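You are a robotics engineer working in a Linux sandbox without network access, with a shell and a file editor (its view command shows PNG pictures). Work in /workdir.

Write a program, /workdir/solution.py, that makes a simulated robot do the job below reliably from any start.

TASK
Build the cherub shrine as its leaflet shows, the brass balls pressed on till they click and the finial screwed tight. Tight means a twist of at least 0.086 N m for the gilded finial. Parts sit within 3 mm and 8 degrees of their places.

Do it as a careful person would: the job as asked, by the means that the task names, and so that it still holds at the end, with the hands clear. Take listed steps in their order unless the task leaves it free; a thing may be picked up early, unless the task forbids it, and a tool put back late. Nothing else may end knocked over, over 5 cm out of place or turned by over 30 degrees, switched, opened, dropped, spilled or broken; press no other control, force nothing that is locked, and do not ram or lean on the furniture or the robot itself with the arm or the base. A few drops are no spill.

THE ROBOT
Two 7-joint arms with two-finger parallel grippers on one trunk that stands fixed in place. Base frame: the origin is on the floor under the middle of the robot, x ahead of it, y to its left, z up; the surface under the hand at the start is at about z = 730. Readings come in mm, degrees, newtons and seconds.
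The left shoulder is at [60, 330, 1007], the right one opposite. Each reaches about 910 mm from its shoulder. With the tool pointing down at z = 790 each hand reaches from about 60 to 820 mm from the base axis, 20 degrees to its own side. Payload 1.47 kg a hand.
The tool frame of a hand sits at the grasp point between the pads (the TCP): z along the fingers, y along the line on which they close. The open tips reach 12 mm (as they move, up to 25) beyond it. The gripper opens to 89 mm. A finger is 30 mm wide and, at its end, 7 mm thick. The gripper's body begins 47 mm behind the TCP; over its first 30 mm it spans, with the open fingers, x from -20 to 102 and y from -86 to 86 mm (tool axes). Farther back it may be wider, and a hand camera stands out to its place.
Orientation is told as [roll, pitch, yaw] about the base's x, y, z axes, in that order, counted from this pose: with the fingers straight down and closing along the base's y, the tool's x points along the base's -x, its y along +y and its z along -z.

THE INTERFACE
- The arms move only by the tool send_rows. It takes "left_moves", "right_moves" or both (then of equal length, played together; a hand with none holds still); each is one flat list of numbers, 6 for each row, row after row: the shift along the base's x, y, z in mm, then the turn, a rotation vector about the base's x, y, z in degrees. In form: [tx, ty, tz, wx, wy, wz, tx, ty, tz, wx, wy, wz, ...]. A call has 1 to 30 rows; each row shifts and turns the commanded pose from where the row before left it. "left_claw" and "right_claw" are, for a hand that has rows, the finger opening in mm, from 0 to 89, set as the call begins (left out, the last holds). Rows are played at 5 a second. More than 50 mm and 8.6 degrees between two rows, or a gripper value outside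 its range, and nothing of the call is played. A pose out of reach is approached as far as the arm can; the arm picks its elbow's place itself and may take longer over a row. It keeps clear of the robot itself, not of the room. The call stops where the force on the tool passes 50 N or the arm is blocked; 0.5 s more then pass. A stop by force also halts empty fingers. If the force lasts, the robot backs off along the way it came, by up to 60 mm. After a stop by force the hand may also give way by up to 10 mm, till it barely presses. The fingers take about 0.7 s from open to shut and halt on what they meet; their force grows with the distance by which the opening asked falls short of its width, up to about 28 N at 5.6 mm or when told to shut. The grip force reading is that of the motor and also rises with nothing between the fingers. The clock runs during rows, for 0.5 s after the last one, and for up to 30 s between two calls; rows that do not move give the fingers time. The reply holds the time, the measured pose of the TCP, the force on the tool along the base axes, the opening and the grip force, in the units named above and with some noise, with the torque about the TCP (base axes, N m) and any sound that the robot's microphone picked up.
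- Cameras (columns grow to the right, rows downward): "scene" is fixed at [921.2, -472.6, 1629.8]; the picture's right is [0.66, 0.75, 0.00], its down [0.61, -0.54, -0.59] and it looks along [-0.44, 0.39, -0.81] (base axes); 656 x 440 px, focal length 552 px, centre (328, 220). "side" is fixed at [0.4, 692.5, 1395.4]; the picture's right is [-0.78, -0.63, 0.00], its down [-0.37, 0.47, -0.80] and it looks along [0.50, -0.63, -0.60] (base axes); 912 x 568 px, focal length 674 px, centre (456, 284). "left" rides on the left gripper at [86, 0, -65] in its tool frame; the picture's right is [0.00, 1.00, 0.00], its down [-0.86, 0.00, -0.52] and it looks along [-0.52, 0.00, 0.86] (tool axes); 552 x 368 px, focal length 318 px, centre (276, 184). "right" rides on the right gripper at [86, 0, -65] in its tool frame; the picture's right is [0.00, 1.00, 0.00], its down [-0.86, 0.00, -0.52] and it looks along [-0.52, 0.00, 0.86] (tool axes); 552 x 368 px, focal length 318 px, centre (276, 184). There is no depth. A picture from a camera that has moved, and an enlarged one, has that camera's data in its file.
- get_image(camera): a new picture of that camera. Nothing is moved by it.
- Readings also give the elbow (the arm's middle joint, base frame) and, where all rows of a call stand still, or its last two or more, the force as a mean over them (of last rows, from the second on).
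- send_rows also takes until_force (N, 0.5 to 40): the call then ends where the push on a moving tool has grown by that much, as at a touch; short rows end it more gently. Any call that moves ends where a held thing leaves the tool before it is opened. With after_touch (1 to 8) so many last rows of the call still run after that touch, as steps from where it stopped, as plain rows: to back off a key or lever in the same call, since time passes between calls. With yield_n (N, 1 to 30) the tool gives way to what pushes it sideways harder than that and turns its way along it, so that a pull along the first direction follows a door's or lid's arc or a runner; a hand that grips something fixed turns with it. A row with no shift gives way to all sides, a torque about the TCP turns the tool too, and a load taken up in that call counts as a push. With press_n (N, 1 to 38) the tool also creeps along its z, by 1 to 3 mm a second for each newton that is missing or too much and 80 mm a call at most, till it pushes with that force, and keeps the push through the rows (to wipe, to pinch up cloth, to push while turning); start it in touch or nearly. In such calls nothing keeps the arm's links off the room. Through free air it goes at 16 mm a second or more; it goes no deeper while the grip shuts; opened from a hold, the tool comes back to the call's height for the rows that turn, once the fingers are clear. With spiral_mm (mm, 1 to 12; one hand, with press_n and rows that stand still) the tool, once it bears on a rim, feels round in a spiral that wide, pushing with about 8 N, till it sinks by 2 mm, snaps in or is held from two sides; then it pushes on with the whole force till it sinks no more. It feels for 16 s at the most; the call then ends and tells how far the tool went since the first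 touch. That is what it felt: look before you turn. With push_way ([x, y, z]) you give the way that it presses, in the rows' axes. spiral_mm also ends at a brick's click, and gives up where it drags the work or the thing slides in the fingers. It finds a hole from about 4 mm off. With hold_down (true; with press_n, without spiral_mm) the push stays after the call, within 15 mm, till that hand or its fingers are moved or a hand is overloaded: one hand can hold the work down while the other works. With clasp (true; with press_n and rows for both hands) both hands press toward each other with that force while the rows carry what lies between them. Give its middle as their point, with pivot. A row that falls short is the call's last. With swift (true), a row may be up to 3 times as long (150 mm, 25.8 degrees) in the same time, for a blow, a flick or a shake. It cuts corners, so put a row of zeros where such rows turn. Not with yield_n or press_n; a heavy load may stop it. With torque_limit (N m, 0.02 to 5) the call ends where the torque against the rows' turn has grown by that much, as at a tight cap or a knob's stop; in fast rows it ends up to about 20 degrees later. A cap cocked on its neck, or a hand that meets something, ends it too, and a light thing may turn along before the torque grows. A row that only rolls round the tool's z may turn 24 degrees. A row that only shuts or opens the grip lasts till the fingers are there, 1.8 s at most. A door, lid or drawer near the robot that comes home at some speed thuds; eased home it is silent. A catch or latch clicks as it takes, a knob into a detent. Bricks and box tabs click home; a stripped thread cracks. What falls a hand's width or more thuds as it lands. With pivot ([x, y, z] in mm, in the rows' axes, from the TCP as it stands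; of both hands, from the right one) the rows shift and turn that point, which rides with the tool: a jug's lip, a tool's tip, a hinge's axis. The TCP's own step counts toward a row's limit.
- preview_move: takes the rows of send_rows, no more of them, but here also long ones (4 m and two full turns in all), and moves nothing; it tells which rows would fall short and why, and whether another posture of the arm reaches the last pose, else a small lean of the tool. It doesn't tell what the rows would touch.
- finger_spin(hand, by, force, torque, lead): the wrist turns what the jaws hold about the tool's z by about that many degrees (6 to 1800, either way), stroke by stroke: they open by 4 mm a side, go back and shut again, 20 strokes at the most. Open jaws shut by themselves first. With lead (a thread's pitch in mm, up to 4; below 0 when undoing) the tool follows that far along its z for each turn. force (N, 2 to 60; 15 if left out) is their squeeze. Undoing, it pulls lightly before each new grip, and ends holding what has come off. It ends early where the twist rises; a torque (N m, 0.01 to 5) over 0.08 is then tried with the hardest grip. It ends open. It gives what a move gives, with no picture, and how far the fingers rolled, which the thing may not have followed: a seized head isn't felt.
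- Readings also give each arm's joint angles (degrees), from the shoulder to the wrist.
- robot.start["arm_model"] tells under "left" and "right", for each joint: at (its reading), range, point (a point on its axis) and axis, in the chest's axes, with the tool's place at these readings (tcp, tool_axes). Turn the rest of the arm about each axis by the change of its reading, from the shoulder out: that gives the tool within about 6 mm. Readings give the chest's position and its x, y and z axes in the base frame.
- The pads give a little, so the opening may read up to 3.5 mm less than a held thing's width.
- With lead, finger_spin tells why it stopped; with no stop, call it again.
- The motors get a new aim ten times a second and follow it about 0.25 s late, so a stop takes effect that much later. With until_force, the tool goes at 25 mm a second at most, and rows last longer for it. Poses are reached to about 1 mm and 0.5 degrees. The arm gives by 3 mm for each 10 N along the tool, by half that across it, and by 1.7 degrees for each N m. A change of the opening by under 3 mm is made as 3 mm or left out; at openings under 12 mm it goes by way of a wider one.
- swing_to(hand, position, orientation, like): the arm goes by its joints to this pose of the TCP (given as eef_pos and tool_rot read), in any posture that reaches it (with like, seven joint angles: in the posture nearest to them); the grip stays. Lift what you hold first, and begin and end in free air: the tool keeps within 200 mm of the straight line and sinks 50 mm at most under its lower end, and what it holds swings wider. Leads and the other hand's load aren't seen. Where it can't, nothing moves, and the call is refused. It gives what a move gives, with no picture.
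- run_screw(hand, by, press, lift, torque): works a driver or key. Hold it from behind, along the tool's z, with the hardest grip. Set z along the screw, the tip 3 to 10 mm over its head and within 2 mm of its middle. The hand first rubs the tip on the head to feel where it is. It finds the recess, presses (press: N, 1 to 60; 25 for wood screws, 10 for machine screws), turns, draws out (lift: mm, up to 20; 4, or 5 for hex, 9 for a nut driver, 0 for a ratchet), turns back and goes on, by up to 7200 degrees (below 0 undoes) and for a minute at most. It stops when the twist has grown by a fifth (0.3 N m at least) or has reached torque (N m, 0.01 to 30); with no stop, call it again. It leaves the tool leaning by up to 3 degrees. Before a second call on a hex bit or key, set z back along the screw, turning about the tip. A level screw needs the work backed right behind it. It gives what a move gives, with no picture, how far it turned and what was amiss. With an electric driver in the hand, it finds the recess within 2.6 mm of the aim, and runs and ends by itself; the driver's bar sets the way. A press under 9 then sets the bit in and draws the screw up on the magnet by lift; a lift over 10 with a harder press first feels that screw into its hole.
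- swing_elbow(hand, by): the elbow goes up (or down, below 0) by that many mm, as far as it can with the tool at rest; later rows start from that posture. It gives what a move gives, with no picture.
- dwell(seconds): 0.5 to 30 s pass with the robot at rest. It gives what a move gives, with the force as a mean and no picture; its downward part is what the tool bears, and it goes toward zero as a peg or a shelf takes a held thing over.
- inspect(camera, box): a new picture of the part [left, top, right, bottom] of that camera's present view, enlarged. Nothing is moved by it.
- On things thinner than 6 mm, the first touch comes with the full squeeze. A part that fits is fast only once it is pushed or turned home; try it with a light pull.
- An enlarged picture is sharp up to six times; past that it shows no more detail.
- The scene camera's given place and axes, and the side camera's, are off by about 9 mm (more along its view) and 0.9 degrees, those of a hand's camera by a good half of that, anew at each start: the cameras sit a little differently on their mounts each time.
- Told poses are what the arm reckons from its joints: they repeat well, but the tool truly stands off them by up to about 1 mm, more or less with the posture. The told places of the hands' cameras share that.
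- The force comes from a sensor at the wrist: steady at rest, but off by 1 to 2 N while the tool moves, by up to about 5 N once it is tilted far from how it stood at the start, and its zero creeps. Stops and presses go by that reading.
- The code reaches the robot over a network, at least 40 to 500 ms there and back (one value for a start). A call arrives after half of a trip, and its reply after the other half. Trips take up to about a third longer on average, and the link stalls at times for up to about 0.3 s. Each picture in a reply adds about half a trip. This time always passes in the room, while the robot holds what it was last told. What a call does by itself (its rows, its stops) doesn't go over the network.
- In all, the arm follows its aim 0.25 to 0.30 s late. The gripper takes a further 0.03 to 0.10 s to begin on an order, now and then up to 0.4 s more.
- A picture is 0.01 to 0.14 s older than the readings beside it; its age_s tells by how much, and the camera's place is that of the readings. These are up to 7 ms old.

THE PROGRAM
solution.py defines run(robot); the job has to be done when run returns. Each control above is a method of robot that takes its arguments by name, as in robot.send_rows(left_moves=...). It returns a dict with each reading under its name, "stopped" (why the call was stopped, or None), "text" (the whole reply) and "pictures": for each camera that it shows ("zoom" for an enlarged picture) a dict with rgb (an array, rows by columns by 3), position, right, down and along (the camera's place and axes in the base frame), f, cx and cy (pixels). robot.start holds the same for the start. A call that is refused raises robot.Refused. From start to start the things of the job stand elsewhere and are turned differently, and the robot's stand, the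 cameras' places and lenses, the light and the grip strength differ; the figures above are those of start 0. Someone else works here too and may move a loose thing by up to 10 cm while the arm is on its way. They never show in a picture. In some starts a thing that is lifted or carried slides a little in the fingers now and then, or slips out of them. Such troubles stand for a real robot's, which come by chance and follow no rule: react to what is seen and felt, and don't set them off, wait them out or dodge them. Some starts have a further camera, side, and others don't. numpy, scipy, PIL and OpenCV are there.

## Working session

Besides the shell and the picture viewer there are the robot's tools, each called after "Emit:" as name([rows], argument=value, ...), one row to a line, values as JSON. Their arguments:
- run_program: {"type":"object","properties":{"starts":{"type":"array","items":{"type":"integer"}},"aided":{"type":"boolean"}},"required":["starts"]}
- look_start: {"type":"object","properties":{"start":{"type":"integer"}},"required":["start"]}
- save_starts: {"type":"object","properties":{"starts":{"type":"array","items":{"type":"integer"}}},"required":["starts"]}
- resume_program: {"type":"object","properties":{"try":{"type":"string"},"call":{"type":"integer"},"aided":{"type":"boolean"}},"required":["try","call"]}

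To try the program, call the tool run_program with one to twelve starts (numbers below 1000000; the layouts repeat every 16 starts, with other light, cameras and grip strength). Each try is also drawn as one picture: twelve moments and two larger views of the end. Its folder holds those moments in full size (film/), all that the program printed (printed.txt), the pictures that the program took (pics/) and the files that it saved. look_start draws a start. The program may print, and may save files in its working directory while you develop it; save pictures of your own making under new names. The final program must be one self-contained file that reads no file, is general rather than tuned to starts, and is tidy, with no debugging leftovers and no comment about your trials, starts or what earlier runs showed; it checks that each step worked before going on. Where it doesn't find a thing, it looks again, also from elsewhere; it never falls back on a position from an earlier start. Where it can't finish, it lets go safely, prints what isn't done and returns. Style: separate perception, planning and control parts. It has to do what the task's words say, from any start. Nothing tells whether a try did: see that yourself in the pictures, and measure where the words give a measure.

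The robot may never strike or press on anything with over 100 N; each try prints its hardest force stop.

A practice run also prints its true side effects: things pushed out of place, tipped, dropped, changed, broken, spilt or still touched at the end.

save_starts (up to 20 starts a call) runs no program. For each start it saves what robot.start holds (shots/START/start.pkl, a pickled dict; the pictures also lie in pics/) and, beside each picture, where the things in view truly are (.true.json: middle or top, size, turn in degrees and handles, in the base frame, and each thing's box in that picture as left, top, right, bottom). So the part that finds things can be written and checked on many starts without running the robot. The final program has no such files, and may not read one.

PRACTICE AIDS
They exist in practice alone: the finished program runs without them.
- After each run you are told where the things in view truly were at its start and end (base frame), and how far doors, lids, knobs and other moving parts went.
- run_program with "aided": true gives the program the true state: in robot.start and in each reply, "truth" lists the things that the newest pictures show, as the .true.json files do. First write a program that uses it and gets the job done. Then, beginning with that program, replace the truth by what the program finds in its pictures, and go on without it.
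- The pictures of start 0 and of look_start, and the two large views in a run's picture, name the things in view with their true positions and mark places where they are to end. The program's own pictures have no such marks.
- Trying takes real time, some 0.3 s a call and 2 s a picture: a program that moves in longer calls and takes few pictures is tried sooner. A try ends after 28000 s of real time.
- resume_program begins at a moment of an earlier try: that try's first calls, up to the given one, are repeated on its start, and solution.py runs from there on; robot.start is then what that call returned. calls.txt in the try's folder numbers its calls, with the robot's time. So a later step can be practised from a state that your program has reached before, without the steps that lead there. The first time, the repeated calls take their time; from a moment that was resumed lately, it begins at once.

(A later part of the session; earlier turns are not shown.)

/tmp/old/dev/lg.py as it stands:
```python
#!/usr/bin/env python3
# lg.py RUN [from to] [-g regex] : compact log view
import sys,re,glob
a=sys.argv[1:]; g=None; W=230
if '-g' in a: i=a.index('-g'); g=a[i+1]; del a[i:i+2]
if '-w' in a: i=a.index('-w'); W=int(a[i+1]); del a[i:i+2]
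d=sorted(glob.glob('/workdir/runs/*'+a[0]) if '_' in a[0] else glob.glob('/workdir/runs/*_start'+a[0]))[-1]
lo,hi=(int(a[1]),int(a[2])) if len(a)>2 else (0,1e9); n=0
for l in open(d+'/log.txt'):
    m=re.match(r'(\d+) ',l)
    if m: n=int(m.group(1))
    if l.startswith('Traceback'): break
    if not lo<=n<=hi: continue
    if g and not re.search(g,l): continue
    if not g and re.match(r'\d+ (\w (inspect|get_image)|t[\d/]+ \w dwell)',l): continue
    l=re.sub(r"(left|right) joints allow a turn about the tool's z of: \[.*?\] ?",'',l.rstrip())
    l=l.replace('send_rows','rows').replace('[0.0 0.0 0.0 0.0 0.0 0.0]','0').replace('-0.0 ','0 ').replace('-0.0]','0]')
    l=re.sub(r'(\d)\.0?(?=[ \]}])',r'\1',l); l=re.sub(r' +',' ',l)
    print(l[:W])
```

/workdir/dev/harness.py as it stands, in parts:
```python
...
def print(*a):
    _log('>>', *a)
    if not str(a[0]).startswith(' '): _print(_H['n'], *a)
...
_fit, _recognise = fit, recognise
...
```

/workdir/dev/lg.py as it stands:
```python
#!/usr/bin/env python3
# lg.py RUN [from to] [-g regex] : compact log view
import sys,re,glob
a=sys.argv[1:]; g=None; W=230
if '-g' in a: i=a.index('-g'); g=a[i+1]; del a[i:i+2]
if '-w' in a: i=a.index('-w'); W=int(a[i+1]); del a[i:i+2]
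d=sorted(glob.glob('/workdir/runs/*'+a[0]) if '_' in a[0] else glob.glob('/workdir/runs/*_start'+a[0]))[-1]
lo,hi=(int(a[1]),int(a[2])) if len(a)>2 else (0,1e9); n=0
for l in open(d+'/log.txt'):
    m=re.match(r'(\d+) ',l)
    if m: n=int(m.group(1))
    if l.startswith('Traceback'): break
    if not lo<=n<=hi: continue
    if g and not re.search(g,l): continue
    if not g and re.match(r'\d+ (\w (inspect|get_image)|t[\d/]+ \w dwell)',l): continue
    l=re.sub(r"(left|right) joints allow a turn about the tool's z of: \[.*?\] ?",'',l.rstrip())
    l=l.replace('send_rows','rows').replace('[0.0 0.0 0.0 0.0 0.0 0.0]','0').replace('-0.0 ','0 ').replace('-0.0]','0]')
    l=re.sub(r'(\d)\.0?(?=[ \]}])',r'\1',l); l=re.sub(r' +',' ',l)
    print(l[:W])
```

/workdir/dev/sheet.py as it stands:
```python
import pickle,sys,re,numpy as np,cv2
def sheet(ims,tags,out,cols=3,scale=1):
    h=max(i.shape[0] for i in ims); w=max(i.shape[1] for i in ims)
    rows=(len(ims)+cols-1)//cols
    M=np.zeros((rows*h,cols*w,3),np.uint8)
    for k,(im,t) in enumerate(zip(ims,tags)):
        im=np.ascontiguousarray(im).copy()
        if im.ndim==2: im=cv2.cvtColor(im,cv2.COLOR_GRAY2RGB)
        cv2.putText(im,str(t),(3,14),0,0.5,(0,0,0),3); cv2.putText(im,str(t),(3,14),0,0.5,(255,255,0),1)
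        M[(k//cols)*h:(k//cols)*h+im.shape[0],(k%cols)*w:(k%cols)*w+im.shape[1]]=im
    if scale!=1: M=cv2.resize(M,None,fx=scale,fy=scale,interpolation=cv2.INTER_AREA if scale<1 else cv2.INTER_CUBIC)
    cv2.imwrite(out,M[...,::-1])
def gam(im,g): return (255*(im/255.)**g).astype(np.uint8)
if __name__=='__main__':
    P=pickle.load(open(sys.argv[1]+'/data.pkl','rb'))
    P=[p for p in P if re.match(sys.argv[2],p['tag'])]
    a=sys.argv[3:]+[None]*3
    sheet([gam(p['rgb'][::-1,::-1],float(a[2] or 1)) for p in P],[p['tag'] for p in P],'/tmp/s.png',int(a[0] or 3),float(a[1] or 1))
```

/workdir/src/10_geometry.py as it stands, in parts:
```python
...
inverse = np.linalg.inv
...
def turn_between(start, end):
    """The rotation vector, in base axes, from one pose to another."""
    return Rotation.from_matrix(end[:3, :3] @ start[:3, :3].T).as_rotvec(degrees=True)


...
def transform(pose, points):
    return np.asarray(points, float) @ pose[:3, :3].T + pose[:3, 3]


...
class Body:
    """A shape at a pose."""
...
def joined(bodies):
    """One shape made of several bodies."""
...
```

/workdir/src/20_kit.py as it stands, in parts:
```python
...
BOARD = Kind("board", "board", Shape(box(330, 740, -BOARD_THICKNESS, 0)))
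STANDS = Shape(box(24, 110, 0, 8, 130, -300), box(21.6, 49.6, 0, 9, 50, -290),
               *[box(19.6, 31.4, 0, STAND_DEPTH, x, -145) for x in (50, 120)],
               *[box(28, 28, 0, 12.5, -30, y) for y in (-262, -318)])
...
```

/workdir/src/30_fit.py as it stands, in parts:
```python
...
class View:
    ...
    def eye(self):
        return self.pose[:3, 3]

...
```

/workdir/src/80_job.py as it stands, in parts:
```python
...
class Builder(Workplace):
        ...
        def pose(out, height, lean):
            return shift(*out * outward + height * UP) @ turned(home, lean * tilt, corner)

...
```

```bash
cd /workdir; cat dev/lib.py dev/harness.py dev/rs.sh dev/mk.sh dev/ed.py; cat dev/t_noway.py; cat src/50_arm.py
```

```text
import glob,sys,pickle,time,os
sys.path.insert(0,'/workdir/dev')
for _f in sorted(glob.glob('/workdir/src/*.py')): exec(compile(open(_f).read(),_f,'exec'))
exec(compile(open('/workdir/dev/harness.py').read(),'harness','exec')); print=_print; ld=_load; dump=_dump; desc=_desc; ovl=_draw
from sheet import sheet,gam
np.set_printoptions(precision=2,suppress=True,linewidth=170)
def rectify(p,T,xr,yr,s,g=0.6,tick=10):
    X,Y=np.meshgrid(np.arange(xr[0],xr[1],1/s),np.arange(yr[1],yr[0],-1/s))
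    W=transform(inverse(p['T'])@T,np.stack([X,Y,0*X],-1))
    uv=W[...,:2]/W[...,2:]*p['f']+[p['cx']-.5,p['cy']-.5]
    im=gam(cv2.remap(p['rgb'],uv.astype('f'),None,cv2.INTER_CUBIC),g); o=im.copy()
    for x in range(-1000,1000,tick):
        if xr[0]<x<xr[1]:
            u=int(round((x-xr[0])*s)); o[:,u]=(255,0,0) if x==0 else (0,255,255)
            if x%(2*tick)==0: cv2.putText(im,str(x),(u-8,im.shape[0]-3),0,.35,(255,0,0),1)
        if yr[0]<x<yr[1]:
            v=int(round((yr[1]-x)*s)); o[v]=(255,0,0) if x==0 else (0,255,255)
            if x%(2*tick)==0: cv2.putText(im,str(x),(0,v+3),0,.35,(255,0,0),1)
    return cv2.addWeighted(im,.8,o,.2,0)
def told(p):
    T=np.eye(4); T[:3]=np.column_stack([p[k] for k in("right","down","along","position")]); return T
def vec(T): return np.r_[T[:3,3],turn_between(np.eye(4),T)]
def mat(x): return shift(*x[:3])@turn(*x[3:])
def load(s): return pickle.load(open(glob.glob(f'/workdir/runs/00[67]_start{s}/data.pkl')[0],'rb'))
def mkview(p,mount):
    T=told(p)@inverse(CAMERA); T[:3,3]=p['read'][p['cam']+'_eef_pos']
    v=View(p,T@mount,fingers(p['read'][p['cam']+'_finger_gap'],T)); v.tool=T; v.tag=p['tag']; v.cam=p['cam']; return v

def survey_data(s):
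    M=pickle.load(open('/workdir/dev/mounts.pkl','rb')); D=load(s); V=[mkview(p,M[s,p['cam']]) for p in D['pics']]
    cast={v.cam:colour_cast(v) for v in V if v.tag=='over'}
    for v in V: v.cast=cast[v.cam]; v.doubt=.6
    return D,V
def rundir(a): return sorted(glob.glob('/workdir/runs/*'+a if '_' in str(a) else f'/workdir/runs/*_start{a}'))[-1]
def ldf(run,pat,sub='fits'): return ld(sorted(glob.glob(f'{rundir(run)}/{sub}/*{pat}*.pkl'))[0])
def zoom(view,point,mm,bodies=(),hiders=(),g=.5,size=500):
    """crop of about mm width round a 3D point, with the bodies' edges dotted"""
    c=view.project(np.array(point,float)); k=size/(mm/view.pixel_size(np.array(point,float))); o=size/2-k*c
    im=cv2.warpAffine(gam(view.rgb,g),np.c_[k*np.eye(2),o],(size,size),flags=cv2.INTER_CUBIC)
    for b,col in zip(bodies,[(255,0,0),(0,255,0),(0,90,255),(255,255,0)]*9):
        t=Trace(b,view,[h for h in (*hiders,*bodies) if h is not b],1500)
        for u in np.round(view.project(transform(b.pose,t.points))*k+o).astype(int):
            if 0<=u[0]<size and 0<=u[1]<size: im[u[1],u[0]]=col
    return im
def show(ims,cols=3,scale=1,tags=None): sheet(ims,tags or range(len(ims)),'/tmp/s.png',cols,scale)
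def trace_find():
    """print every recognise() made by find()"""
    def rec(g,v,h,r):
        t,res=_recognise(g,v,h,r); top=_sys._getframe(1).f_locals.get('top',0)
        print('   try top %.2f'%top,desc(g[0]),len(g),'views',len(v),'->',desc(t),'ext %.0f'%res.extent); return t,res
    globals()['recognise']=rec
def truth(s):
    import json
    out={}
    for f in glob.glob(f'/workdir/shots/{s%16}/pics/*.true.json'):
        d=json.load(open(f))
        for t in (d if isinstance(d,list) else d['things']): out[str(t.get('centre'))]=t
    return list(out.values())

# ======================= development harness (not part of the final program) =======================
import pickle, time, os, traceback, functools, io
np.set_printoptions(precision=2, suppress=True, linewidth=200)
def _vec(T): return np.r_[T[:3,3], turn_between(np.eye(4), T)]
class _P(pickle.Pickler):
    def persistent_id(self, o):
        if isinstance(o, _Proxy): return 'ROBOT'
        return _IDS.get(id(o))
class _U(pickle.Unpickler):
    def persistent_load(self, k): return _H.get('robot') if k == 'ROBOT' else eval(k, globals())
def _dump(o, f):
    with open(f, 'wb') as h: _P(h).dump(o)
def _load(f): return _U(open(f, 'rb')).load()
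_H = dict(n=0, k=0, t0=time.time())
_IDS = {}
for _n, _o in list(globals().items()):
    if isinstance(_o, (Kind, Shape)) or isinstance(_o, type) and _o.__module__ == Kind.__module__: _IDS[id(_o)] = _n
    if isinstance(_o, Kind): _IDS[id(_o.shape)] = _n + '.shape'
for _n, _o in enumerate(STEPS): _IDS[id(_o)] = f'STEPS[{_n}]'
def _log(*a):
    with open('log.txt', 'a') as f: _print(*a, file=f)
import builtins; _print = builtins.print
def print(*a):
    _log('>>', *a)
    if not str(a[0]).startswith(' '): _print(_H['n'], *a)
def _track(r):
    for t in r.get('truth') or []:
        if 'centre' not in t: continue
        known = _H.setdefault('seen', {}).setdefault(t['name'], []); m = np.array(t['centre'])
        if all(length(m - k) > 8 for k in known):
            known.append(m); _log('  TRUE', t['name'], m, t.get('yaw'), t.get('tilt'), len(known))
    _H['truth'] = r.get('truth')
class _Proxy:
    def __init__(s, r): _track(r.start); s.r = r; s.start = r.start; s.Refused = r.Refused
    def __getattr__(s, name):
        def f(**k):
            side = k.get('hand') or k.get('camera') or ('left' if 'left_moves' in k else 'right' if 'right_moves' in k else _H.get('side', 'left')); _H['side'] = side
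            d = {a.replace(side + '_', ''): (f"{len(v)//6}x{np.reshape(v, (-1, 6)).sum(0).round(1).tolist()}" if a.endswith('moves') else np.round(v, 1).tolist() if not isinstance(v, (str, bool)) else v) for a, v in k.items() if a not in ('like', 'hand', 'camera')}
            _H['n'] += 1
            try: r = getattr(s.r, name)(**k)
            except s.Refused as e: _log(_H['n'], name, d, 'REFUSED', e); raise
            if side + '_eef_pos' in r:
                extra = ' '.join(l for l in r['text'].split('\n') if not l.startswith(('time_s', 'left_', 'right_', 'chest', 'left joints', 'right joints'))).replace('the force on the tool changed by as much as was asked', 'TOUCH').split('; the commanded pose')[0]
                g = lambda n: str(r.get(side + '_' + n)).replace(', ', ' ')
                _log(_H['n'], 't%.0f/%.0f' % (r['time_s'], time.time() - _H['t0']), side[0], name, '' if name in ('dwell', 'swing_to') else str(d).replace("'", '').replace(', ', ' '), '->', g('eef_pos'), g('tool_rot'), 'F' + g('force'), 'g' + g('finger_gap'), 'T' + g('wrist_torque') if r.get('stopped') or 'press_n' in k else '', extra)
                _H['t'] = r['time_s']
            else: _log(_H['n'], side[0], name, d)
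            if name in ('get_image', 'inspect'): _track(r)
            return r
        return f
def _draw(view, body, hiders, size=(400, 300)):
    im = (255 * (view.rgb / 255.) ** .7).astype(np.uint8)
    uv = view.project(body.corners); lo, hi = np.clip([uv.min(0), uv.max(0)], 0, im.shape[1::-1])
    k = min(np.array(size) / (hi - lo + 30)); o = np.array(size) / 2 - k * (lo + hi) / 2
    im = cv2.warpAffine(im, np.c_[k * np.eye(2), o], size, flags=cv2.INTER_CUBIC)
    t = Trace(body, view, hiders, 500); t.search(body.pose, .25)
    for u, q in zip(np.round(view.project(t.origins) * k + o).astype(int), t.support(body.pose)):
        if 0 <= u[0] < size[0] and 0 <= u[1] < size[1]: im[u[1], u[0]] = (0, 90, 255) if q > .4 else (255, 0, 0)
    return im
def _note(tag, body, result, views, hiders, args):
    _H['k'] += 1; os.makedirs('fits', exist_ok=True); name = f"fits/{_H['n']:04d}_{_H['k']:03d}_{tag}_{body.kind.name.split()[-1]}"
    d = np.r_[transform(result.pose, body.shape.middle) - body.middle, turn_between(body.pose, result.pose)]
    _log('  FIT', name[5:], 'sup %.2f ext %.0f' % (result.support, result.extent), 'moved', d.round(2))
    if views: cv2.imwrite(name + '.png', _draw(views[-1], Body(body.shape, result.pose), hiders)[..., ::-1])
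    _dump(args, name + '.pkl')
_fit, _recognise = fit, recognise
import sys as _sys
def fit(body, views, slack, reach, hiders=(), **k):
    r = _fit(body, views, slack, reach, hiders, **k); who = _sys._getframe(1).f_code.co_name
    if 'robot' in _H and who != 'fitted' and not _H.get('quiet') and hasattr(body, 'kind'): _note(who, body, r, views, hiders, (body, views, slack, reach, hiders, k, r))
    return r
def recognise(guesses, views, hiders, reach):
    t, r = _recognise(guesses, views, hiders, reach); who = _sys._getframe(1).f_code.co_name
    if 'robot' in _H and who != 'find': _note(who, guesses[0], r, views, hiders, (guesses, views, hiders, reach))
    return t, r
def _wrap(cls, name, before=None, after=None):
    f = getattr(cls, name)
    @functools.wraps(f)
    def g(*a, **k):
        if 'robot' not in _H: return f(*a, **k)
        if before: before(*a, **k)
        t = time.process_time(); r = f(*a, **k)
        if after: after(r, time.process_time() - t, *a, **k)
        return r
    setattr(cls, name, g)
def _ck(tag):
    def f(*a, **k):
        os.makedirs('ck', exist_ok=True); _dump(a, f"ck/{_H['n']:04d}_{tag}.pkl"); _log('CK', _H['n'], tag, *[x.kind.name for x in a if isinstance(x, Step)])
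    return f
def _desc(t): return f"{t.kind.name} {t.middle.round().astype(int).tolist()} up{t.pose[2,2]:.1f} s{t.support:.2f}"
for _n in ('do', 'seat', 'insert', 'insert_by_corner', 'screw_on', 'recover', 'check_seat'): _wrap(Builder, _n, _ck(_n))
_wrap(Scene, 'take_stock', _ck('stock'), lambda r, t, s, v, c, rad: _log('STOCK %.1fs' % t, {k.name: n for k, n in s.surplus().items() if n}, '; '.join(_desc(x) for x in s.shrine[:1] + s.loose if length((x.middle - c)[:2]) < rad)))
_wrap(Builder, 'pick', lambda b, h, m: _log('MOVE', m.arm.side, _desc(m.thing), '->', m.goal.middle.round(), 'cost %.1f' % m.cost, 'w', m.grasp.width, 'lean', angle_between(m.pick[:3, 2], -UP).round(), angle_between(m.place[:3, 2], -UP).round()))
_wrap(Builder, 'peck', None, lambda r, t, b, h, home, *a, **k: _log('>> peck', h.held.kind.name, 'IN' if r < ENTERED[h.held.kind] else 'rim', np.r_[h.way_to(home)[:2], -r, h.way_to(home)[3:]].round(2)))
_find_fallen = find_fallen
def find_fallen(kind, views, scene, centre, radius, least):
    _H['quiet'] = 1; t = _find_fallen(kind, views, scene, centre, radius, least); _H['quiet'] = 0
    if 'robot' in _H:
        _ck('fallen')(kind, views, scene, centre, radius, least); _log('>> fallen r%d' % radius, t and _desc(t))
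        if t: _note('fallen', t, Fit(t.pose, t.support, 0), views, scene.hiders(), None)
    return t
_run = run
def run(robot):
    _H['robot'] = robot = _Proxy(robot); t0 = time.time()
    try: (_resume if '_resume' in globals() else _run)(robot)
    except Exception: _print(_H['n'], traceback.format_exc()[-700:]); _log(traceback.format_exc())
    _print('calls', _H['n'], 'robot s', _H.get('t'), 'real %.0f cpu %.0f' % (time.time() - t0, time.process_time()))
#!/bin/bash
# rs.sh RUN CKPREFIX [last step count]
cd /workdir; f=$(ls /workdir/runs/$1/ck/$2* | head -1)
cat > dev/x1.py <<P

def _resume(robot):
    b = _load('$f')[0]; b.vain_hunts = 0; b.studied = set(); b.strayed = getattr(b, "strayed", set()); b.setbacks = 0
    $4
    class Done(Exception): pass
    accept = Builder.accept
    def stop(s, part):
        accept(s, part)
        if len(s.scene.shrine) >= ${3:-99}: raise Done
    Builder.accept = stop
    try: b.build()
    except Done: pass
    b.finish(); print(len(b.scene.shrine), b.faults)
P
dev/mk.sh dev/x1.py; echo $f
#!/bin/bash
# mk.sh [final | extra.py ...]
cd /workdir
python3 - "$@" <<'P'
import glob,sys
s='\n\n'.join(open(f).read().strip('\n')+'\n' for f in sorted(glob.glob('src/*.py')))
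if sys.argv[1:]!=['final']: s+=''.join(open(f).read() for f in ['dev/harness.py']+sys.argv[1:])
open('solution.py','w').write(s); compile(s,'solution.py','exec')
P
def sub(p,*pairs):
    p='/workdir/'+p; s=open(p).read()
    for a,b in zip(pairs[::2],pairs[1::2]):
        assert s.count(a)==1,(p,s.count(a),a)
        s=s.replace(a,b)
    open(p,'w').write(s)
def between(p,a,b,new):
    p='/workdir/'+p; s=open(p).read(); assert s.count(a)==1,(p,s.count(a),a); i=s.index(a); j=s.index(b,i+1) if b else len(s)
    open(p,'w').write(s[:i]+new+s[j:])
# random flat resting poses of a slipped part -> is there a way?  t_noway.py SEED N [kinds]
from lib import *
rng=np.random.default_rng(int(sys.argv[1])); st=load(17)['start']; arms=[Arm(x,st) for x in('left','right')]
ks=[i for i,s in enumerate(STEPS) if i and (not sys.argv[3:] or any(a in s.kind.name for a in sys.argv[3:]))]
for it in range(int(sys.argv[2])):
    s=rng.integers(16,32); n=ks[it%len(ks)]; sc=ld(f'/workdir/dev/sc{s}.pkl'); kind=STEPS[n].kind
    for k,c in sc.surplus().items():
        for t in sorted([t for t in sc.loose if t.kind is k],key=lambda t:t.support)[:max(c,0)]: sc.loose.remove(t)
    t=None
    for k in range(1,n+1):
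        c=[t for t in sc.loose if t.kind is STEPS[k].kind]; t=c[rng.integers(len(c))] if c else None
        if t: sc.loose.remove(t)
        if k<n: sc.shrine.append(sc.seat(STEPS[k]))
    if not t: continue
    rests={COG:[STANDING,UPENDED],DECK:[STANDING]*3+[UPENDED],MEDALLION:[LYING,ON_ITS_BACK]}.get(kind,list(kind.rests)+[LYING]*2*(kind.round))
    for _ in range(500):
        f=rng.uniform()**2; p=t.middle*(1-f)+f*sc.seat(STEPS[n]).middle+rng.normal(size=3)*(110 if kind.round else 55)
        th=t.at(turn(z=rng.uniform(0,360))@resting(kind,rests[rng.integers(len(rests))])); th=th.at(shift(*(p-th.middle)*(1,1,0))@th.pose)
        onb=sc.board.distance(np.array([[*p[:2],735]]))[0]<0
        th=th.at(shift(z=LEVELS[int(onb)])@th.pose); m=np.r_[th.corners,th.middle+samples_of(th.shape)[1]@th.pose[:3,:3].T]
        if sc.table.distance(np.array([[*p[:2],600]]))[0]<-10 and min(b.distance(m,5).min() for b in sc.bodies())>-0.4: break
    else: continue
    sc.loose.append(th); t0=time.time(); pl=Planner(sc,arms,STEPS[n].kind,sc.target(STEPS[n])); m=pl.first_move([th])
    w={g.width for a in arms for g,c in zip(grasps_of(kind),pl._access(a,th,th,equivalents)[0]) if np.isfinite(c)}
    print(sys.argv[1],it,s,n,desc(th),'board' if onb else 'table',transform(inverse(sc.board.pose),th.middle)[:2].round(),'%.0f'%m.cost,w if np.isinf(m.cost) else '','%.0fs'%(time.time()-t0),flush=True)
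    if np.isinf(m.cost): dump((sc,th,n),f'/workdir/dev/noway/{sys.argv[1]}_{it}.pkl')
# ---------------------------------------------------------------------------
# Planning: the arms' kinematics and the room that they need
# ---------------------------------------------------------------------------


def signed_angle(first, second, axis):
    return np.degrees(np.arctan2((np.cross(first, second) * axis).sum(-1), (first * second).sum(-1)))


def carried_balls(tools, balls):
    """Balls given in the tool's frame, as they stand at each of many tool poses."""
    placed = np.empty((len(tools), len(balls), 4))
    placed[..., :3] = balls[:, :3] @ tools[:, :3, :3].transpose(0, 2, 1) + tools[:, None, :3, 3]
    placed[..., 3] = balls[:, 3]
    return placed


def clearance(balls, bodies, enough):
    """For each set of balls, the least room to any of the bodies, up to `enough`."""
    room = np.full(len(balls), float(enough))
    if not len(balls):
        return room
    flat = balls.reshape(-1, 4)
    x, y, z, radius = np.ascontiguousarray(flat.T)
    radius = radius + enough
    lows, highs = (x - radius, y - radius, z - radius), (x + radius, y + radius)
    for body in bodies:
        low, high = body.bounds
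        near = np.flatnonzero((lows[2] < high[2]) & (lows[0] < high[0]) & (lows[1] < high[1])
                              & (highs[0] > low[0]) & (highs[1] > low[1]))
        if len(near):
            gaps = body.distance(flat[near, :3], radius[near]) - flat[near, 3]
            np.minimum.at(room, near // balls.shape[1], gaps)
    return room


class Arm:
    """One arm's kinematics. All methods work on many poses or postures at once.

    `shunned` are postures that the robot would not take or that led to trouble.
    """

    FOLDED = np.array([[0, 0, 0, 180, 0, 0, 0]])

    def __init__(self, side, start):
        model = start["arm_model"][side]
        chest, tool = np.eye(4), np.eye(4)
        chest[:3] = np.c_[np.transpose(start["chest axes"]), start["chest position"]]
        tool[:3] = np.c_[np.transpose(model["tool_axes"]), model["tcp"]]
        axes, points = unit(model["axis"]) @ chest[:3, :3].T, transform(chest, model["point"])
        self.side, self.limits, self.shunned = side, np.transpose(model["range"]), []
        self._given, self._tool = np.array(model["at"]), chest @ tool
        self._twists = np.zeros((7, 4, 4))
        self._twists[:, :3, :3] = np.cross(np.eye(3), axes[:, None])
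        self._twists[:, :3, 3] = np.cross(points, axes)

        folded = np.concatenate(self._links(self.FOLDED))
        axes = np.einsum("jab,jb->ja", folded[:, :3, :3], axes)
        self.shoulder, elbow, wrist = (transform(folded[joint], points[joint]) for joint in (1, 3, 5))
        tool = folded[6] @ self._tool
        self._signs = np.sign(axes[range(7), (2, 1, 2, 1, 2, 1, 2)]) * (1, 1, 1, -1, -1, 1, -1)
        self._upper, self._lower, self._last = np.diff([self.shoulder, elbow, wrist, tool[:3, 3]], axis=0) @ (1, 0, 1j)
        self._roll = signed_angle(np.array([0, 1, 0]), tool[:3, 1], -UP)
        covers = {1: [(self.shoulder + (0, 0, z), 85) for z in (100, 200)],
                  3: [(elbow, 95), (elbow + (70, 0, -50), 65), (wrist + (0, 0, 200), 65), (wrist + (0, 0, 120), 70)],
                  4: [(wrist + (0, 40 * side, z), 52) for side in SIDES for z in (0, 60)],
                  5: [(wrist + (self._last.real, 0, z), 55) for z in (0, -35)]}
        self._covers = {joint: np.array([(*transform(inverse(folded[joint]), centre), radius)
                                         for centre, radius in balls]) for joint, balls in covers.items()}

        self.outward = np.sign(self.shoulder[1])
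        self.rest = shift(285, 425 * self.outward, 1130) @ turn(z=180) @ DOWN
        self.column = Body(Shape(rod(80, -400, -105)), shift(*self.shoulder))
        self.parked = self.body(self.postures(self.rest[None])[0][0])

    def _links(self, postures):
        angles = np.radians(postures - self._given).T[..., None, None]
        turns = (np.eye(4) + np.sin(angle) * twist + (1 - np.cos(angle)) * (twist @ twist)
                 for angle, twist in zip(angles, self._twists))
        return list(itertools.accumulate(turns, np.matmul))

    def tools(self, postures):
        return self._links(postures)[6] @ self._tool

    def balls(self, postures):
        links = self._links(postures)
        return np.concatenate([carried_balls(links[joint], balls) for joint, balls in self._covers.items()], 1)

    def body(self, posture):
        """The arm and its hand as an obstacle."""
        hand = carried_balls(self.tools(posture[None]), np.array([(0, 0, -10, 65), (30, 0, -110, 100)]))[0]
        balls = np.r_[self.balls(posture[None])[0], hand, [(*self.shoulder, 130)]]
        half_circle = oval(2, 2)[np.r_[-6:7]]
        return Body(Shape(*[Lathe(ball[3] * half_circle, shift(*ball[:3]), sides=8) for ball in balls]), np.eye(4))

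    def _reach(self, tools, rolls):
        """The arm, its elbow straight up, when the wrist's hinge lies at given angles round the tool.

        Gives how far the hinge is from square to the forearm, and the arm's directions.
        """
        (x, y, along), cos, sin = tools[:, :3, :3].transpose(2, 0, 1), np.cos(rolls)[..., None], np.sin(rolls)[..., None]
        hinge = cos * y + sin * x
        wrist = tools[:, :3, 3] - self.shoulder + self._last.imag * along + self._last.real * (cos * x - sin * y)
        aim = np.hypot(wrist[..., 0], wrist[..., 1]) + 1j * wrist[..., 2]
        outward = wrist * (1, 1, 0) / aim.real[..., None]
        upper, lower = abs(self._upper), abs(self._lower)
        bend = np.arccos(np.clip((abs(aim) ** 2 + upper ** 2 - lower ** 2) / (2 * upper * abs(aim)), -1, 1))
        elbow = upper * np.exp(1j * (np.angle(aim) + bend))
        rise = np.angle((aim - elbow) / self._lower)
        forearm = np.sin(rise)[..., None] * outward - np.cos(rise)[..., None] * UP
        return (forearm * hinge).sum(-1), (outward, bend, elbow, rise, forearm, hinge)

    def postures(self, tools):
        """The postures that reach the poses, and how many degrees each keeps from the joints'
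        limits, from full stretch and from a locked wrist."""
        step, along = np.pi / 6, tools[:, :3, 2]
        skews, (outward, *_, hinge) = self._reach(tools, step * np.arange(13)[:, None])
        level = np.cross(outward, hinge)[:-1, :, 2] + 2
        crossings = np.diff(np.sign(skews), axis=0)
        rolls = step * (np.argmax([level * (crossings > 0), level * (crossings < 0)], axis=1) + 0.5)
        for span in (step / 2, step / 10, step / 50):
            before, after = self._reach(tools, np.array([rolls - span, rolls + span]))[0]
            slope = (after - before) / (2 * span) + 1e-9
            rolls -= np.clip((before + after) / (2 * slope), -2 * span, 2 * span)
        skews, (outward, bend, elbow, rise, forearm, hinge) = self._reach(tools, rolls)
        lean = np.angle(elbow / self._upper, deg=True)
        angles = np.stack([np.angle(outward @ (1, 1j, 0), deg=True), -lean, 0 * lean, np.degrees(rise) - lean,
                           signed_angle(np.cross(UP, outward), hinge, forearm), signed_angle(forearm, along, hinge),
                           np.degrees(rolls) - self._roll], -1)
        postures = (self.FOLDED + angles * self._signs + 180) % 360 - 180
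        spare = np.min([(postures - self.limits[0]).min(-1), (self.limits[1] - postures).min(-1),
                        2 * np.degrees(bend), 2 * np.degrees(abs(slope)) - 5, 100 - 2e4 * abs(skews)], axis=0)
        for shunned in self.shunned:
            spare[length((postures - shunned) * (1, 1, 1, 0.7, 0.3, 0.3, 0.1)) < 6] = 0
        best = (np.minimum(spare, 15) - 0.05 * abs(postures[..., 4])).argmax(0), range(len(tools))
        return postures[best], spare[best]

    def shun(self, tool):
        if length((tool - self.rest)[:3, 3]) > 150:
            self.shunned.append(self.postures(tool[None])[0][0])

    def within_reach(self, tools):
        """The poses, drawn toward the shoulder by up to 40 mm where the arm would be overstretched."""
        root = tools[:, :3, 3] + self._last.imag * tools[:, :3, 2] - self.shoulder
        across = unit(np.cross(tools[:, :3, 2], np.cross(root, tools[:, :3, 2])))
        excess = length(root - self._last.real * across) - abs(self._upper) - abs(self._lower) + 5
        drawn = tools.copy()
        drawn[:, :3, 3] -= np.clip(1.1 * excess, 0, 40)[:, None] * unit(root * (1, 1, 0))
        return drawn
```

```bash
cd /workdir/dev; ls ../runs/054_start21/ck | grep -E '^02[2-9]|^03[01]'; ls ../runs/054_start17/ck | grep -E '^08[4-9]|^09'; ls ../runs/054_start25/ck | grep -E 'stock'; python3 lg.py 054_start17 840 875 -w 170 | cut -c1-170 | head -70
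```

```text
0232_stock.pkl
0241_fallen.pkl
0253_do.pkl
0253_stock.pkl
0281_do.pkl
0281_seat.pkl
0296_insert.pkl
0301_check_seat.pkl
0301_do.pkl
0313_recover.pkl
0846_do.pkl
0846_fallen.pkl
0854_recover.pkl
0869_stock.pkl
0880_do.pkl
0880_fallen.pkl
0886_recover.pkl
0900_stock.pkl
0911_do.pkl
0911_fallen.pkl
0917_recover.pkl
0931_stock.pkl
0942_do.pkl
0942_fallen.pkl
0948_recover.pkl
0962_stock.pkl
0974_do.pkl
0974_fallen.pkl
0980_recover.pkl
0994_stock.pkl
0067_stock.pkl
0180_stock.pkl
0347_stock.pkl
0417_stock.pkl
0438_stock.pkl
0506_stock.pkl
0592_stock.pkl
0668_stock.pkl
0856_stock.pkl
0901_stock.pkl
0938_stock.pkl
0999_stock.pkl
1023_stock.pkl
1049_stock.pkl
1076_stock.pkl
1100_stock.pkl
1124_stock.pkl
1147_stock.pkl
1174_stock.pkl
1235_stock.pkl
1263_stock.pkl
1281_stock.pkl
1298_stock.pkl
1324_stock.pkl
1349_stock.pkl
1373_stock.pkl
1396_stock.pkl
1420_stock.pkl
1432_stock.pkl
1457_stock.pkl
1473_stock.pkl
1495_stock.pkl
1529_stock.pkl
1543_stock.pkl
1570_stock.pkl
1597_stock.pkl
1619_stock.pkl
1633_stock.pkl
1646_stock.pkl
1671_stock.pkl
1731_stock.pkl
1748_stock.pkl
842 t1404/1848 l swing_to -> [466.9 -121.8 945] [-20.9 -9.1 25.9] F[-1.7 0.6 1.1] g14.8
843 t1407/1850 l swing_to -> [285.4 425.9 1129.6] [0.1 0 -179.8] F[-1.5 0.4 0.1] g14.8
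844 t1410/1853 r swing_to -> [600.8 -260.9 850.6] [-30.1 -3.6 172.2] F[0.1 0.4 0] g14.8
CK 846 fallen
>> fallen r20 wing [575, -195, 745] up0 s0.55
 FIT 0846_237_fallen_wing sup 0.55 ext 0 moved [0 0 0 0 0 0]
CK 846 do wing
MOVE right wing [575, -195, 745] up0 s0.55 -> [ 575 -195 745] cost 17.5 w 40 lean 15 15.0
847 t1425/1872 r swing_to -> [581 -156.6 838.6] [0 15.2 90.1] F[-0.2 0 0] g14.8
849 t1428/1874 r rows {moves: 2x0 claw: 51} -> [580.7 -156.6 838.7] [0.1 15.1 90.1] F[-0.1 -0.3 0] g50.8
 FIT 0850_238_pick_wing sup 0.61 ext 274 moved [ 0.29 0.14 0.92 2.02 -1.1 0.1 ]
851 t1430/1877 r rows {moves: 2x[-0.8 -7.6 -17.6 2.1 -1.2 0]} -> [580.6 -163.2 821.3] [-1.2 12.8 89.9] F[0 -0.2 0.2] g50.8
852 t1435/1881 r rows {until_force: 6 moves: 15x[0.3 -12.2 -48.9 -0.2 0.1 -0.1]} -> [581.2 -175.4 772.3] [-1.2 12.8 89.9] F[-0.2 -0.1 -0.4] g50.8
853 t1437/1885 r rows {until_force: 2 moves: 8x[-0.2 -1.1 -4.8 -0.2 0.1 -0.1]} -> [581 -175.4 768.5] [-1.3 13.2 89.8] F[-0.5 0 -0.1] g50.8 T[-0.02 -0.05 0.08] stopped in 
854 t1439/1896 r rows {moves: 2x0 claw: 0} -> [582.1 -173.9 775] [-1.4 12.8 89.6] F[-0.5 -0.2 0.6] g0 T[0.02 -0.05 0.07] stopped in row 2 (right hand): the held thing lef
>> Step 13: the fingers missed the wing.
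CK 854 recover
855 t1442/1906 r rows {moves: 2x0 claw: 8} -> [582.6 -174.2 775.5] [-1.5 12.7 89.6] F[-0.4 0.5 2.4] g7.6
856 t1444/1910 r rows {moves: 6x[-1.7 15.4 68.3 0 0 0]} -> [581.1 -159.4 843] [-1.4 12.8 89.6] F[-0.5 -0.4 -0.3] g7.9
857 t1445/1911 r swing_to -> [580.4 -158.9 933.3] [-1.5 12.7 89.6] F[0.1 -0.1 -0.2] g7.9
858 t1446/1912 r swing_to -> [554.6 -160.9 1040.4] [-0.3 31 120] F[-0.5 -0.7 -0.4] g7.9
860 t1450/1914 r rows {moves: 2x0 claw: 85} -> [554.6 -161 1040.5] [-0.3 31 119.9] F[-0.6 -0.4 -0.4] g84.8
 TRUE resin wing [ 589 -198 745] 131 90 9
 TRUE oval medallion [ 548 -241 764] -89 0 2
862 t1452/1917 r swing_to -> [447.5 -81.3 985.3] [14.8 59.3 161] F[-0.3 -0.3 -0.3] g84.8
864 t1455/1919 r rows {moves: 2x0 claw: 50} -> [447.4 -81.3 985.2] [14.9 59.3 161] F[-0.3 -0.5 -0.4] g50.0
866 t1458/1922 r swing_to -> [656.5 -261.6 1024.3] [7.6 1.9 122.2] F[0.3 0.1 -0.7] g50.0
868 t1461/1924 r rows {moves: 2x0 claw: 15} -> [656.5 -261.7 1024.1] [7.6 2 122.2] F[0 0.1 -0.6] g14.8
CK 869 stock
 FIT 0869_239_is_gone_medallion sup 0.42 ext 1307 moved [ 3.1 1.09 0.42 -0 0 -0.58]
 FIT 0869_240_is_gone_candle sup 0.17 ext 198 moved [ 0.53 1.87 0.21 -0 -0 0.27]
 FIT 0869_241_is_gone_cup sup 0.48 ext 667 moved [ 0.88 -0.21 -0.15 0 0 2.85]
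STOCK 1.6s {} medallion [540, -240, 764] up1 s0.71; cup [611, -346, 742] up1 s0.65; wing [589, -198, 745] up0 s0.56; candle [473, -138, 768] up1 s0.36
870 t1466/1929 r swing_to -> [549.1 -197.7 865.6] [0.2 31.2 179.9] F[-0.3 -0.1 0.1] g14.8
873 t1470/1932 r swing_to -> [537.5 -184.7 897.8] [24.1 19.7 -126.4] F[-0.1 -0.3 -0.5] g14.8
874 t1472/1933 r swing_to -> [524.3 -172.3 850.6] [30.3 -3.8 -82.3] F[-0.2 -0.1 0.1] g14.8
```

```bash
cd /workdir/dev; cat > /tmp/x.py <<'E'
from lib import *
import itertools
fs=sorted(glob.glob('/workdir/runs/054_start17/ck/*stock.pkl'))+sorted(glob.glob('/workdir/runs/054_start25/ck/*stock.pkl'))[::3]
for f in fs:
    sc,views,c,r=ld(f)
    bench=Body(joined([Body(BOARD.shape,np.eye(4)),Body(STANDS,np.eye(4))]),sc.board.pose)
    hiders=sc.hiders([sc.board,sc.stands]); t0=time.time(); out=[]
    for reach in (1,5,12):
        R=_fit(bench,views,[reach,reach,0,0,0,reach/5],reach,hiders,count=500)
        out.append('s%.2f %s'%(R.support,np.r_[(transform(R.pose@inverse(bench.pose),c)-c)[:2],turn_between(bench.pose,R.pose)[2]].round(1)))
    print(f[-28:],len(views),'ext %.0f'%R.extent,*out,'%.1fs'%(time.time()-t0))
E
python3 - < /tmp/x.py
```

```text
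Traceback (most recent call last):
  File "<stdin>", line 9, in <module>
NameError: name '_fit' is not defined. Did you mean: 'fit'?
```

```bash
cd /workdir/dev; sed -i 's/R=_fit/R=fit/' /tmp/x.py; python3 - < /tmp/x.py
```

```text
54_start17/ck/0067_stock.pkl 32 ext 10486 s0.80 [-1.4  0.5 -0. ] s0.80 [-1.4  0.4 -0. ] s0.80 [-1.4  0.6 -0. ] 2.3s
54_start17/ck/0149_stock.pkl 3 ext 2124 s0.92 [-1.5 -0.7  0. ] s0.92 [-1.5 -0.7  0. ] s0.92 [-1.5 -0.7  0. ] 0.2s
54_start17/ck/0213_stock.pkl 3 ext 4526 s0.82 [-1.8  0.3  0. ] s0.82 [-1.9  0.3  0. ] s0.82 [-1.9  0.3  0. ] 0.3s
54_start17/ck/0235_stock.pkl 3 ext 1074 s0.93 [-1.8  0.2 -0. ] s0.93 [-1.9  0.2 -0. ] s0.93 [-1.9  0.2 -0. ] 0.2s
54_start17/ck/0313_stock.pkl 3 ext 3042 s0.83 [-1.8  0.4  0. ] s0.83 [-1.9  0.4  0. ] s0.83 [-1.9  0.4  0. ] 0.2s
54_start17/ck/0423_stock.pkl 3 ext 3966 s0.85 [-1.6 -0.1 -0. ] s0.85 [-1.7 -0.1 -0. ] s0.84 [-1.7 -0.  -0. ] 0.2s
54_start17/ck/0550_stock.pkl 3 ext 5597 s0.68 [-1.6  0.1 -0. ] s0.68 [-1.6  0.1 -0. ] s0.68 [-1.6  0.1 -0. ] 0.2s
54_start17/ck/0646_stock.pkl 3 ext 5192 s0.78 [-1.5  0.2  0. ] s0.78 [-1.5  0.2  0. ] s0.78 [-1.5  0.2  0. ] 0.2s
54_start17/ck/0723_stock.pkl 32 ext 8876 s0.91 [-1.  0. -0.] s0.91 [-1.  0. -0.] s0.91 [-1.  0. -0.] 2.7s
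54_start17/ck/0783_stock.pkl 40 ext 11574 s0.80 [-1.2  0.  -0. ] s0.80 [-1.3  0.  -0. ] s0.80 [-1.3  0.  -0. ] 3.0s
54_start17/ck/0795_stock.pkl 3 ext 5205 s0.83 [-1.  -0.1 -0. ] s0.83 [-1.1 -0.1 -0. ] s0.83 [-1.1 -0.1 -0. ] 0.2s
54_start17/ck/0834_stock.pkl 3 ext 5457 s0.82 [-2.   0.5  0. ] s0.83 [-2.   0.5  0. ] s0.83 [-2.   0.5  0. ] 0.2s
54_start17/ck/0869_stock.pkl 3 ext 5267 s0.57 [2.9 0.  0.6] s0.80 [6.1 0.1 0.7] s0.80 [6.1 0.1 0.7] 0.2s
54_start17/ck/0900_stock.pkl 3 ext 5455 s0.46 [ 2.4 -0.4  0.4] s0.78 [ 6.  -0.   0.7] s0.78 [ 6.  -0.   0.7] 0.2s
54_start17/ck/0931_stock.pkl 3 ext 4711 s0.47 [0.8 0.2 0.6] s0.81 [6.3 0.3 0.7] s0.81 [6.3 0.3 0.7] 0.2s
54_start17/ck/0962_stock.pkl 3 ext 5335 s0.39 [ 0.7 -0.   0.6] s0.81 [6.6 0.  0.7] s0.81 [6.6 0.  0.7] 0.2s
54_start17/ck/0994_stock.pkl 3 ext 5456 s0.73 [ 5.8 -0.1  0.7] s0.79 [ 6.1 -0.1  0.7] s0.79 [ 6.1 -0.1  0.7] 0.2s
54_start17/ck/1017_stock.pkl 3 ext 5052 s0.52 [ 2.5 -0.6  0.6] s0.79 [ 6.2 -0.5  0.7] s0.79 [ 6.2 -0.5  0.7] 0.2s
54_start17/ck/1065_stock.pkl 3 ext 2469 s0.77 [1.9 1.2 0.7] s0.77 [1.9 1.1 0.7] s0.77 [1.9 1.1 0.7] 0.2s
54_start17/ck/1186_stock.pkl 3 ext 2809 s0.83 [ 3.4 -1.8  0.6] s0.83 [ 3.5 -1.9  0.7] s0.83 [ 3.5 -1.9  0.7] 0.2s
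54_start17/ck/1270_stock.pkl 3 ext 4468 s0.41 [ 3.2 -1.   0.2] s0.81 [ 5.4 -1.3  0.7] s0.81 [ 5.4 -1.3  0.7] 0.2s
54_start17/ck/1355_stock.pkl 3 ext 5412 s0.54 [ 2.6 -0.7  0.5] s0.86 [ 6.1 -0.6  0.7] s0.86 [ 6.1 -0.6  0.7] 0.2s
54_start25/ck/0067_stock.pkl 32 ext 10007 s0.78 [-0.4  0.7  0.1] s0.78 [-0.4  0.8  0.1] s0.78 [-0.4  0.8  0.1] 2.4s
54_start25/ck/0417_stock.pkl 3 ext 6665 s0.70 [-1.3  1.5  0.1] s0.70 [-1.3  1.6  0.1] s0.70 [-1.3  1.6  0.2] 0.2s
54_start25/ck/0592_stock.pkl 3 ext 3931 s0.85 [-1.1  0.2  0.1] s0.85 [-1.2  0.2  0.1] s0.85 [-1.2  0.2  0.1] 0.2s
54_start25/ck/0901_stock.pkl 3 ext 4096 s0.78 [-1.4  0.6  0.1] s0.78 [-1.5  0.6  0.1] s0.78 [-1.5  0.6  0.1] 0.2s
54_start25/ck/1023_stock.pkl 3 ext 1844 s0.76 [-0.5 -0.6  0. ] s0.76 [-0.6 -0.6  0.1] s0.76 [-0.6 -0.6  0.1] 0.2s
54_start25/ck/1100_stock.pkl 3 ext 2069 s0.81 [-0.9  0.1  0.1] s0.81 [-1.   0.1  0.1] s0.81 [-1.   0.1  0.1] 0.2s
54_start25/ck/1174_stock.pkl 3 ext 1541 s0.84 [-0.9 -0.1  0.1] s0.84 [-0.9 -0.1  0.1] s0.84 [-0.9 -0.1  0.1] 0.2s
54_start25/ck/1281_stock.pkl 3 ext 2933 s0.87 [-0.9 -0.2  0.1] s0.87 [-0.9 -0.2  0.1] s0.87 [-0.9 -0.2  0.1] 0.3s
54_start25/ck/1349_stock.pkl 3 ext 1371 s0.84 [-0.9 -0.   0.1] s0.84 [-0.9 -0.   0.1] s0.84 [-0.9 -0.   0.1] 0.2s
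54_start25/ck/1420_stock.pkl 3 ext 1930 s0.86 [-1.   0.1  0.1] s0.86 [-1.   0.1  0.1] s0.86 [-1.   0.1  0.1] 0.2s
54_start25/ck/1473_stock.pkl 3 ext 764 s0.83 [-0.8  0.4  0. ] s0.83 [-0.9  0.5  0. ] s0.83 [-0.9  0.5  0. ] 0.2s
54_start25/ck/1543_stock.pkl 3 ext 719 s0.86 [-0.7  1.7  0. ] s0.85 [-0.7  1.8  0. ] s0.84 [-0.7  1.8  0. ] 0.2s
54_start25/ck/1619_stock.pkl 3 ext 1628 s0.92 [-0.8  0.3  0.1] s0.92 [-0.9  0.4  0.1] s0.92 [-0.9  0.4  0.1] 0.2s
54_start25/ck/1671_stock.pkl 3 ext 1480 s0.83 [-0.4  0.   0.1] s0.83 [-0.5  0.   0.1] s0.83 [-0.5  0.   0.1] 0.2s
```

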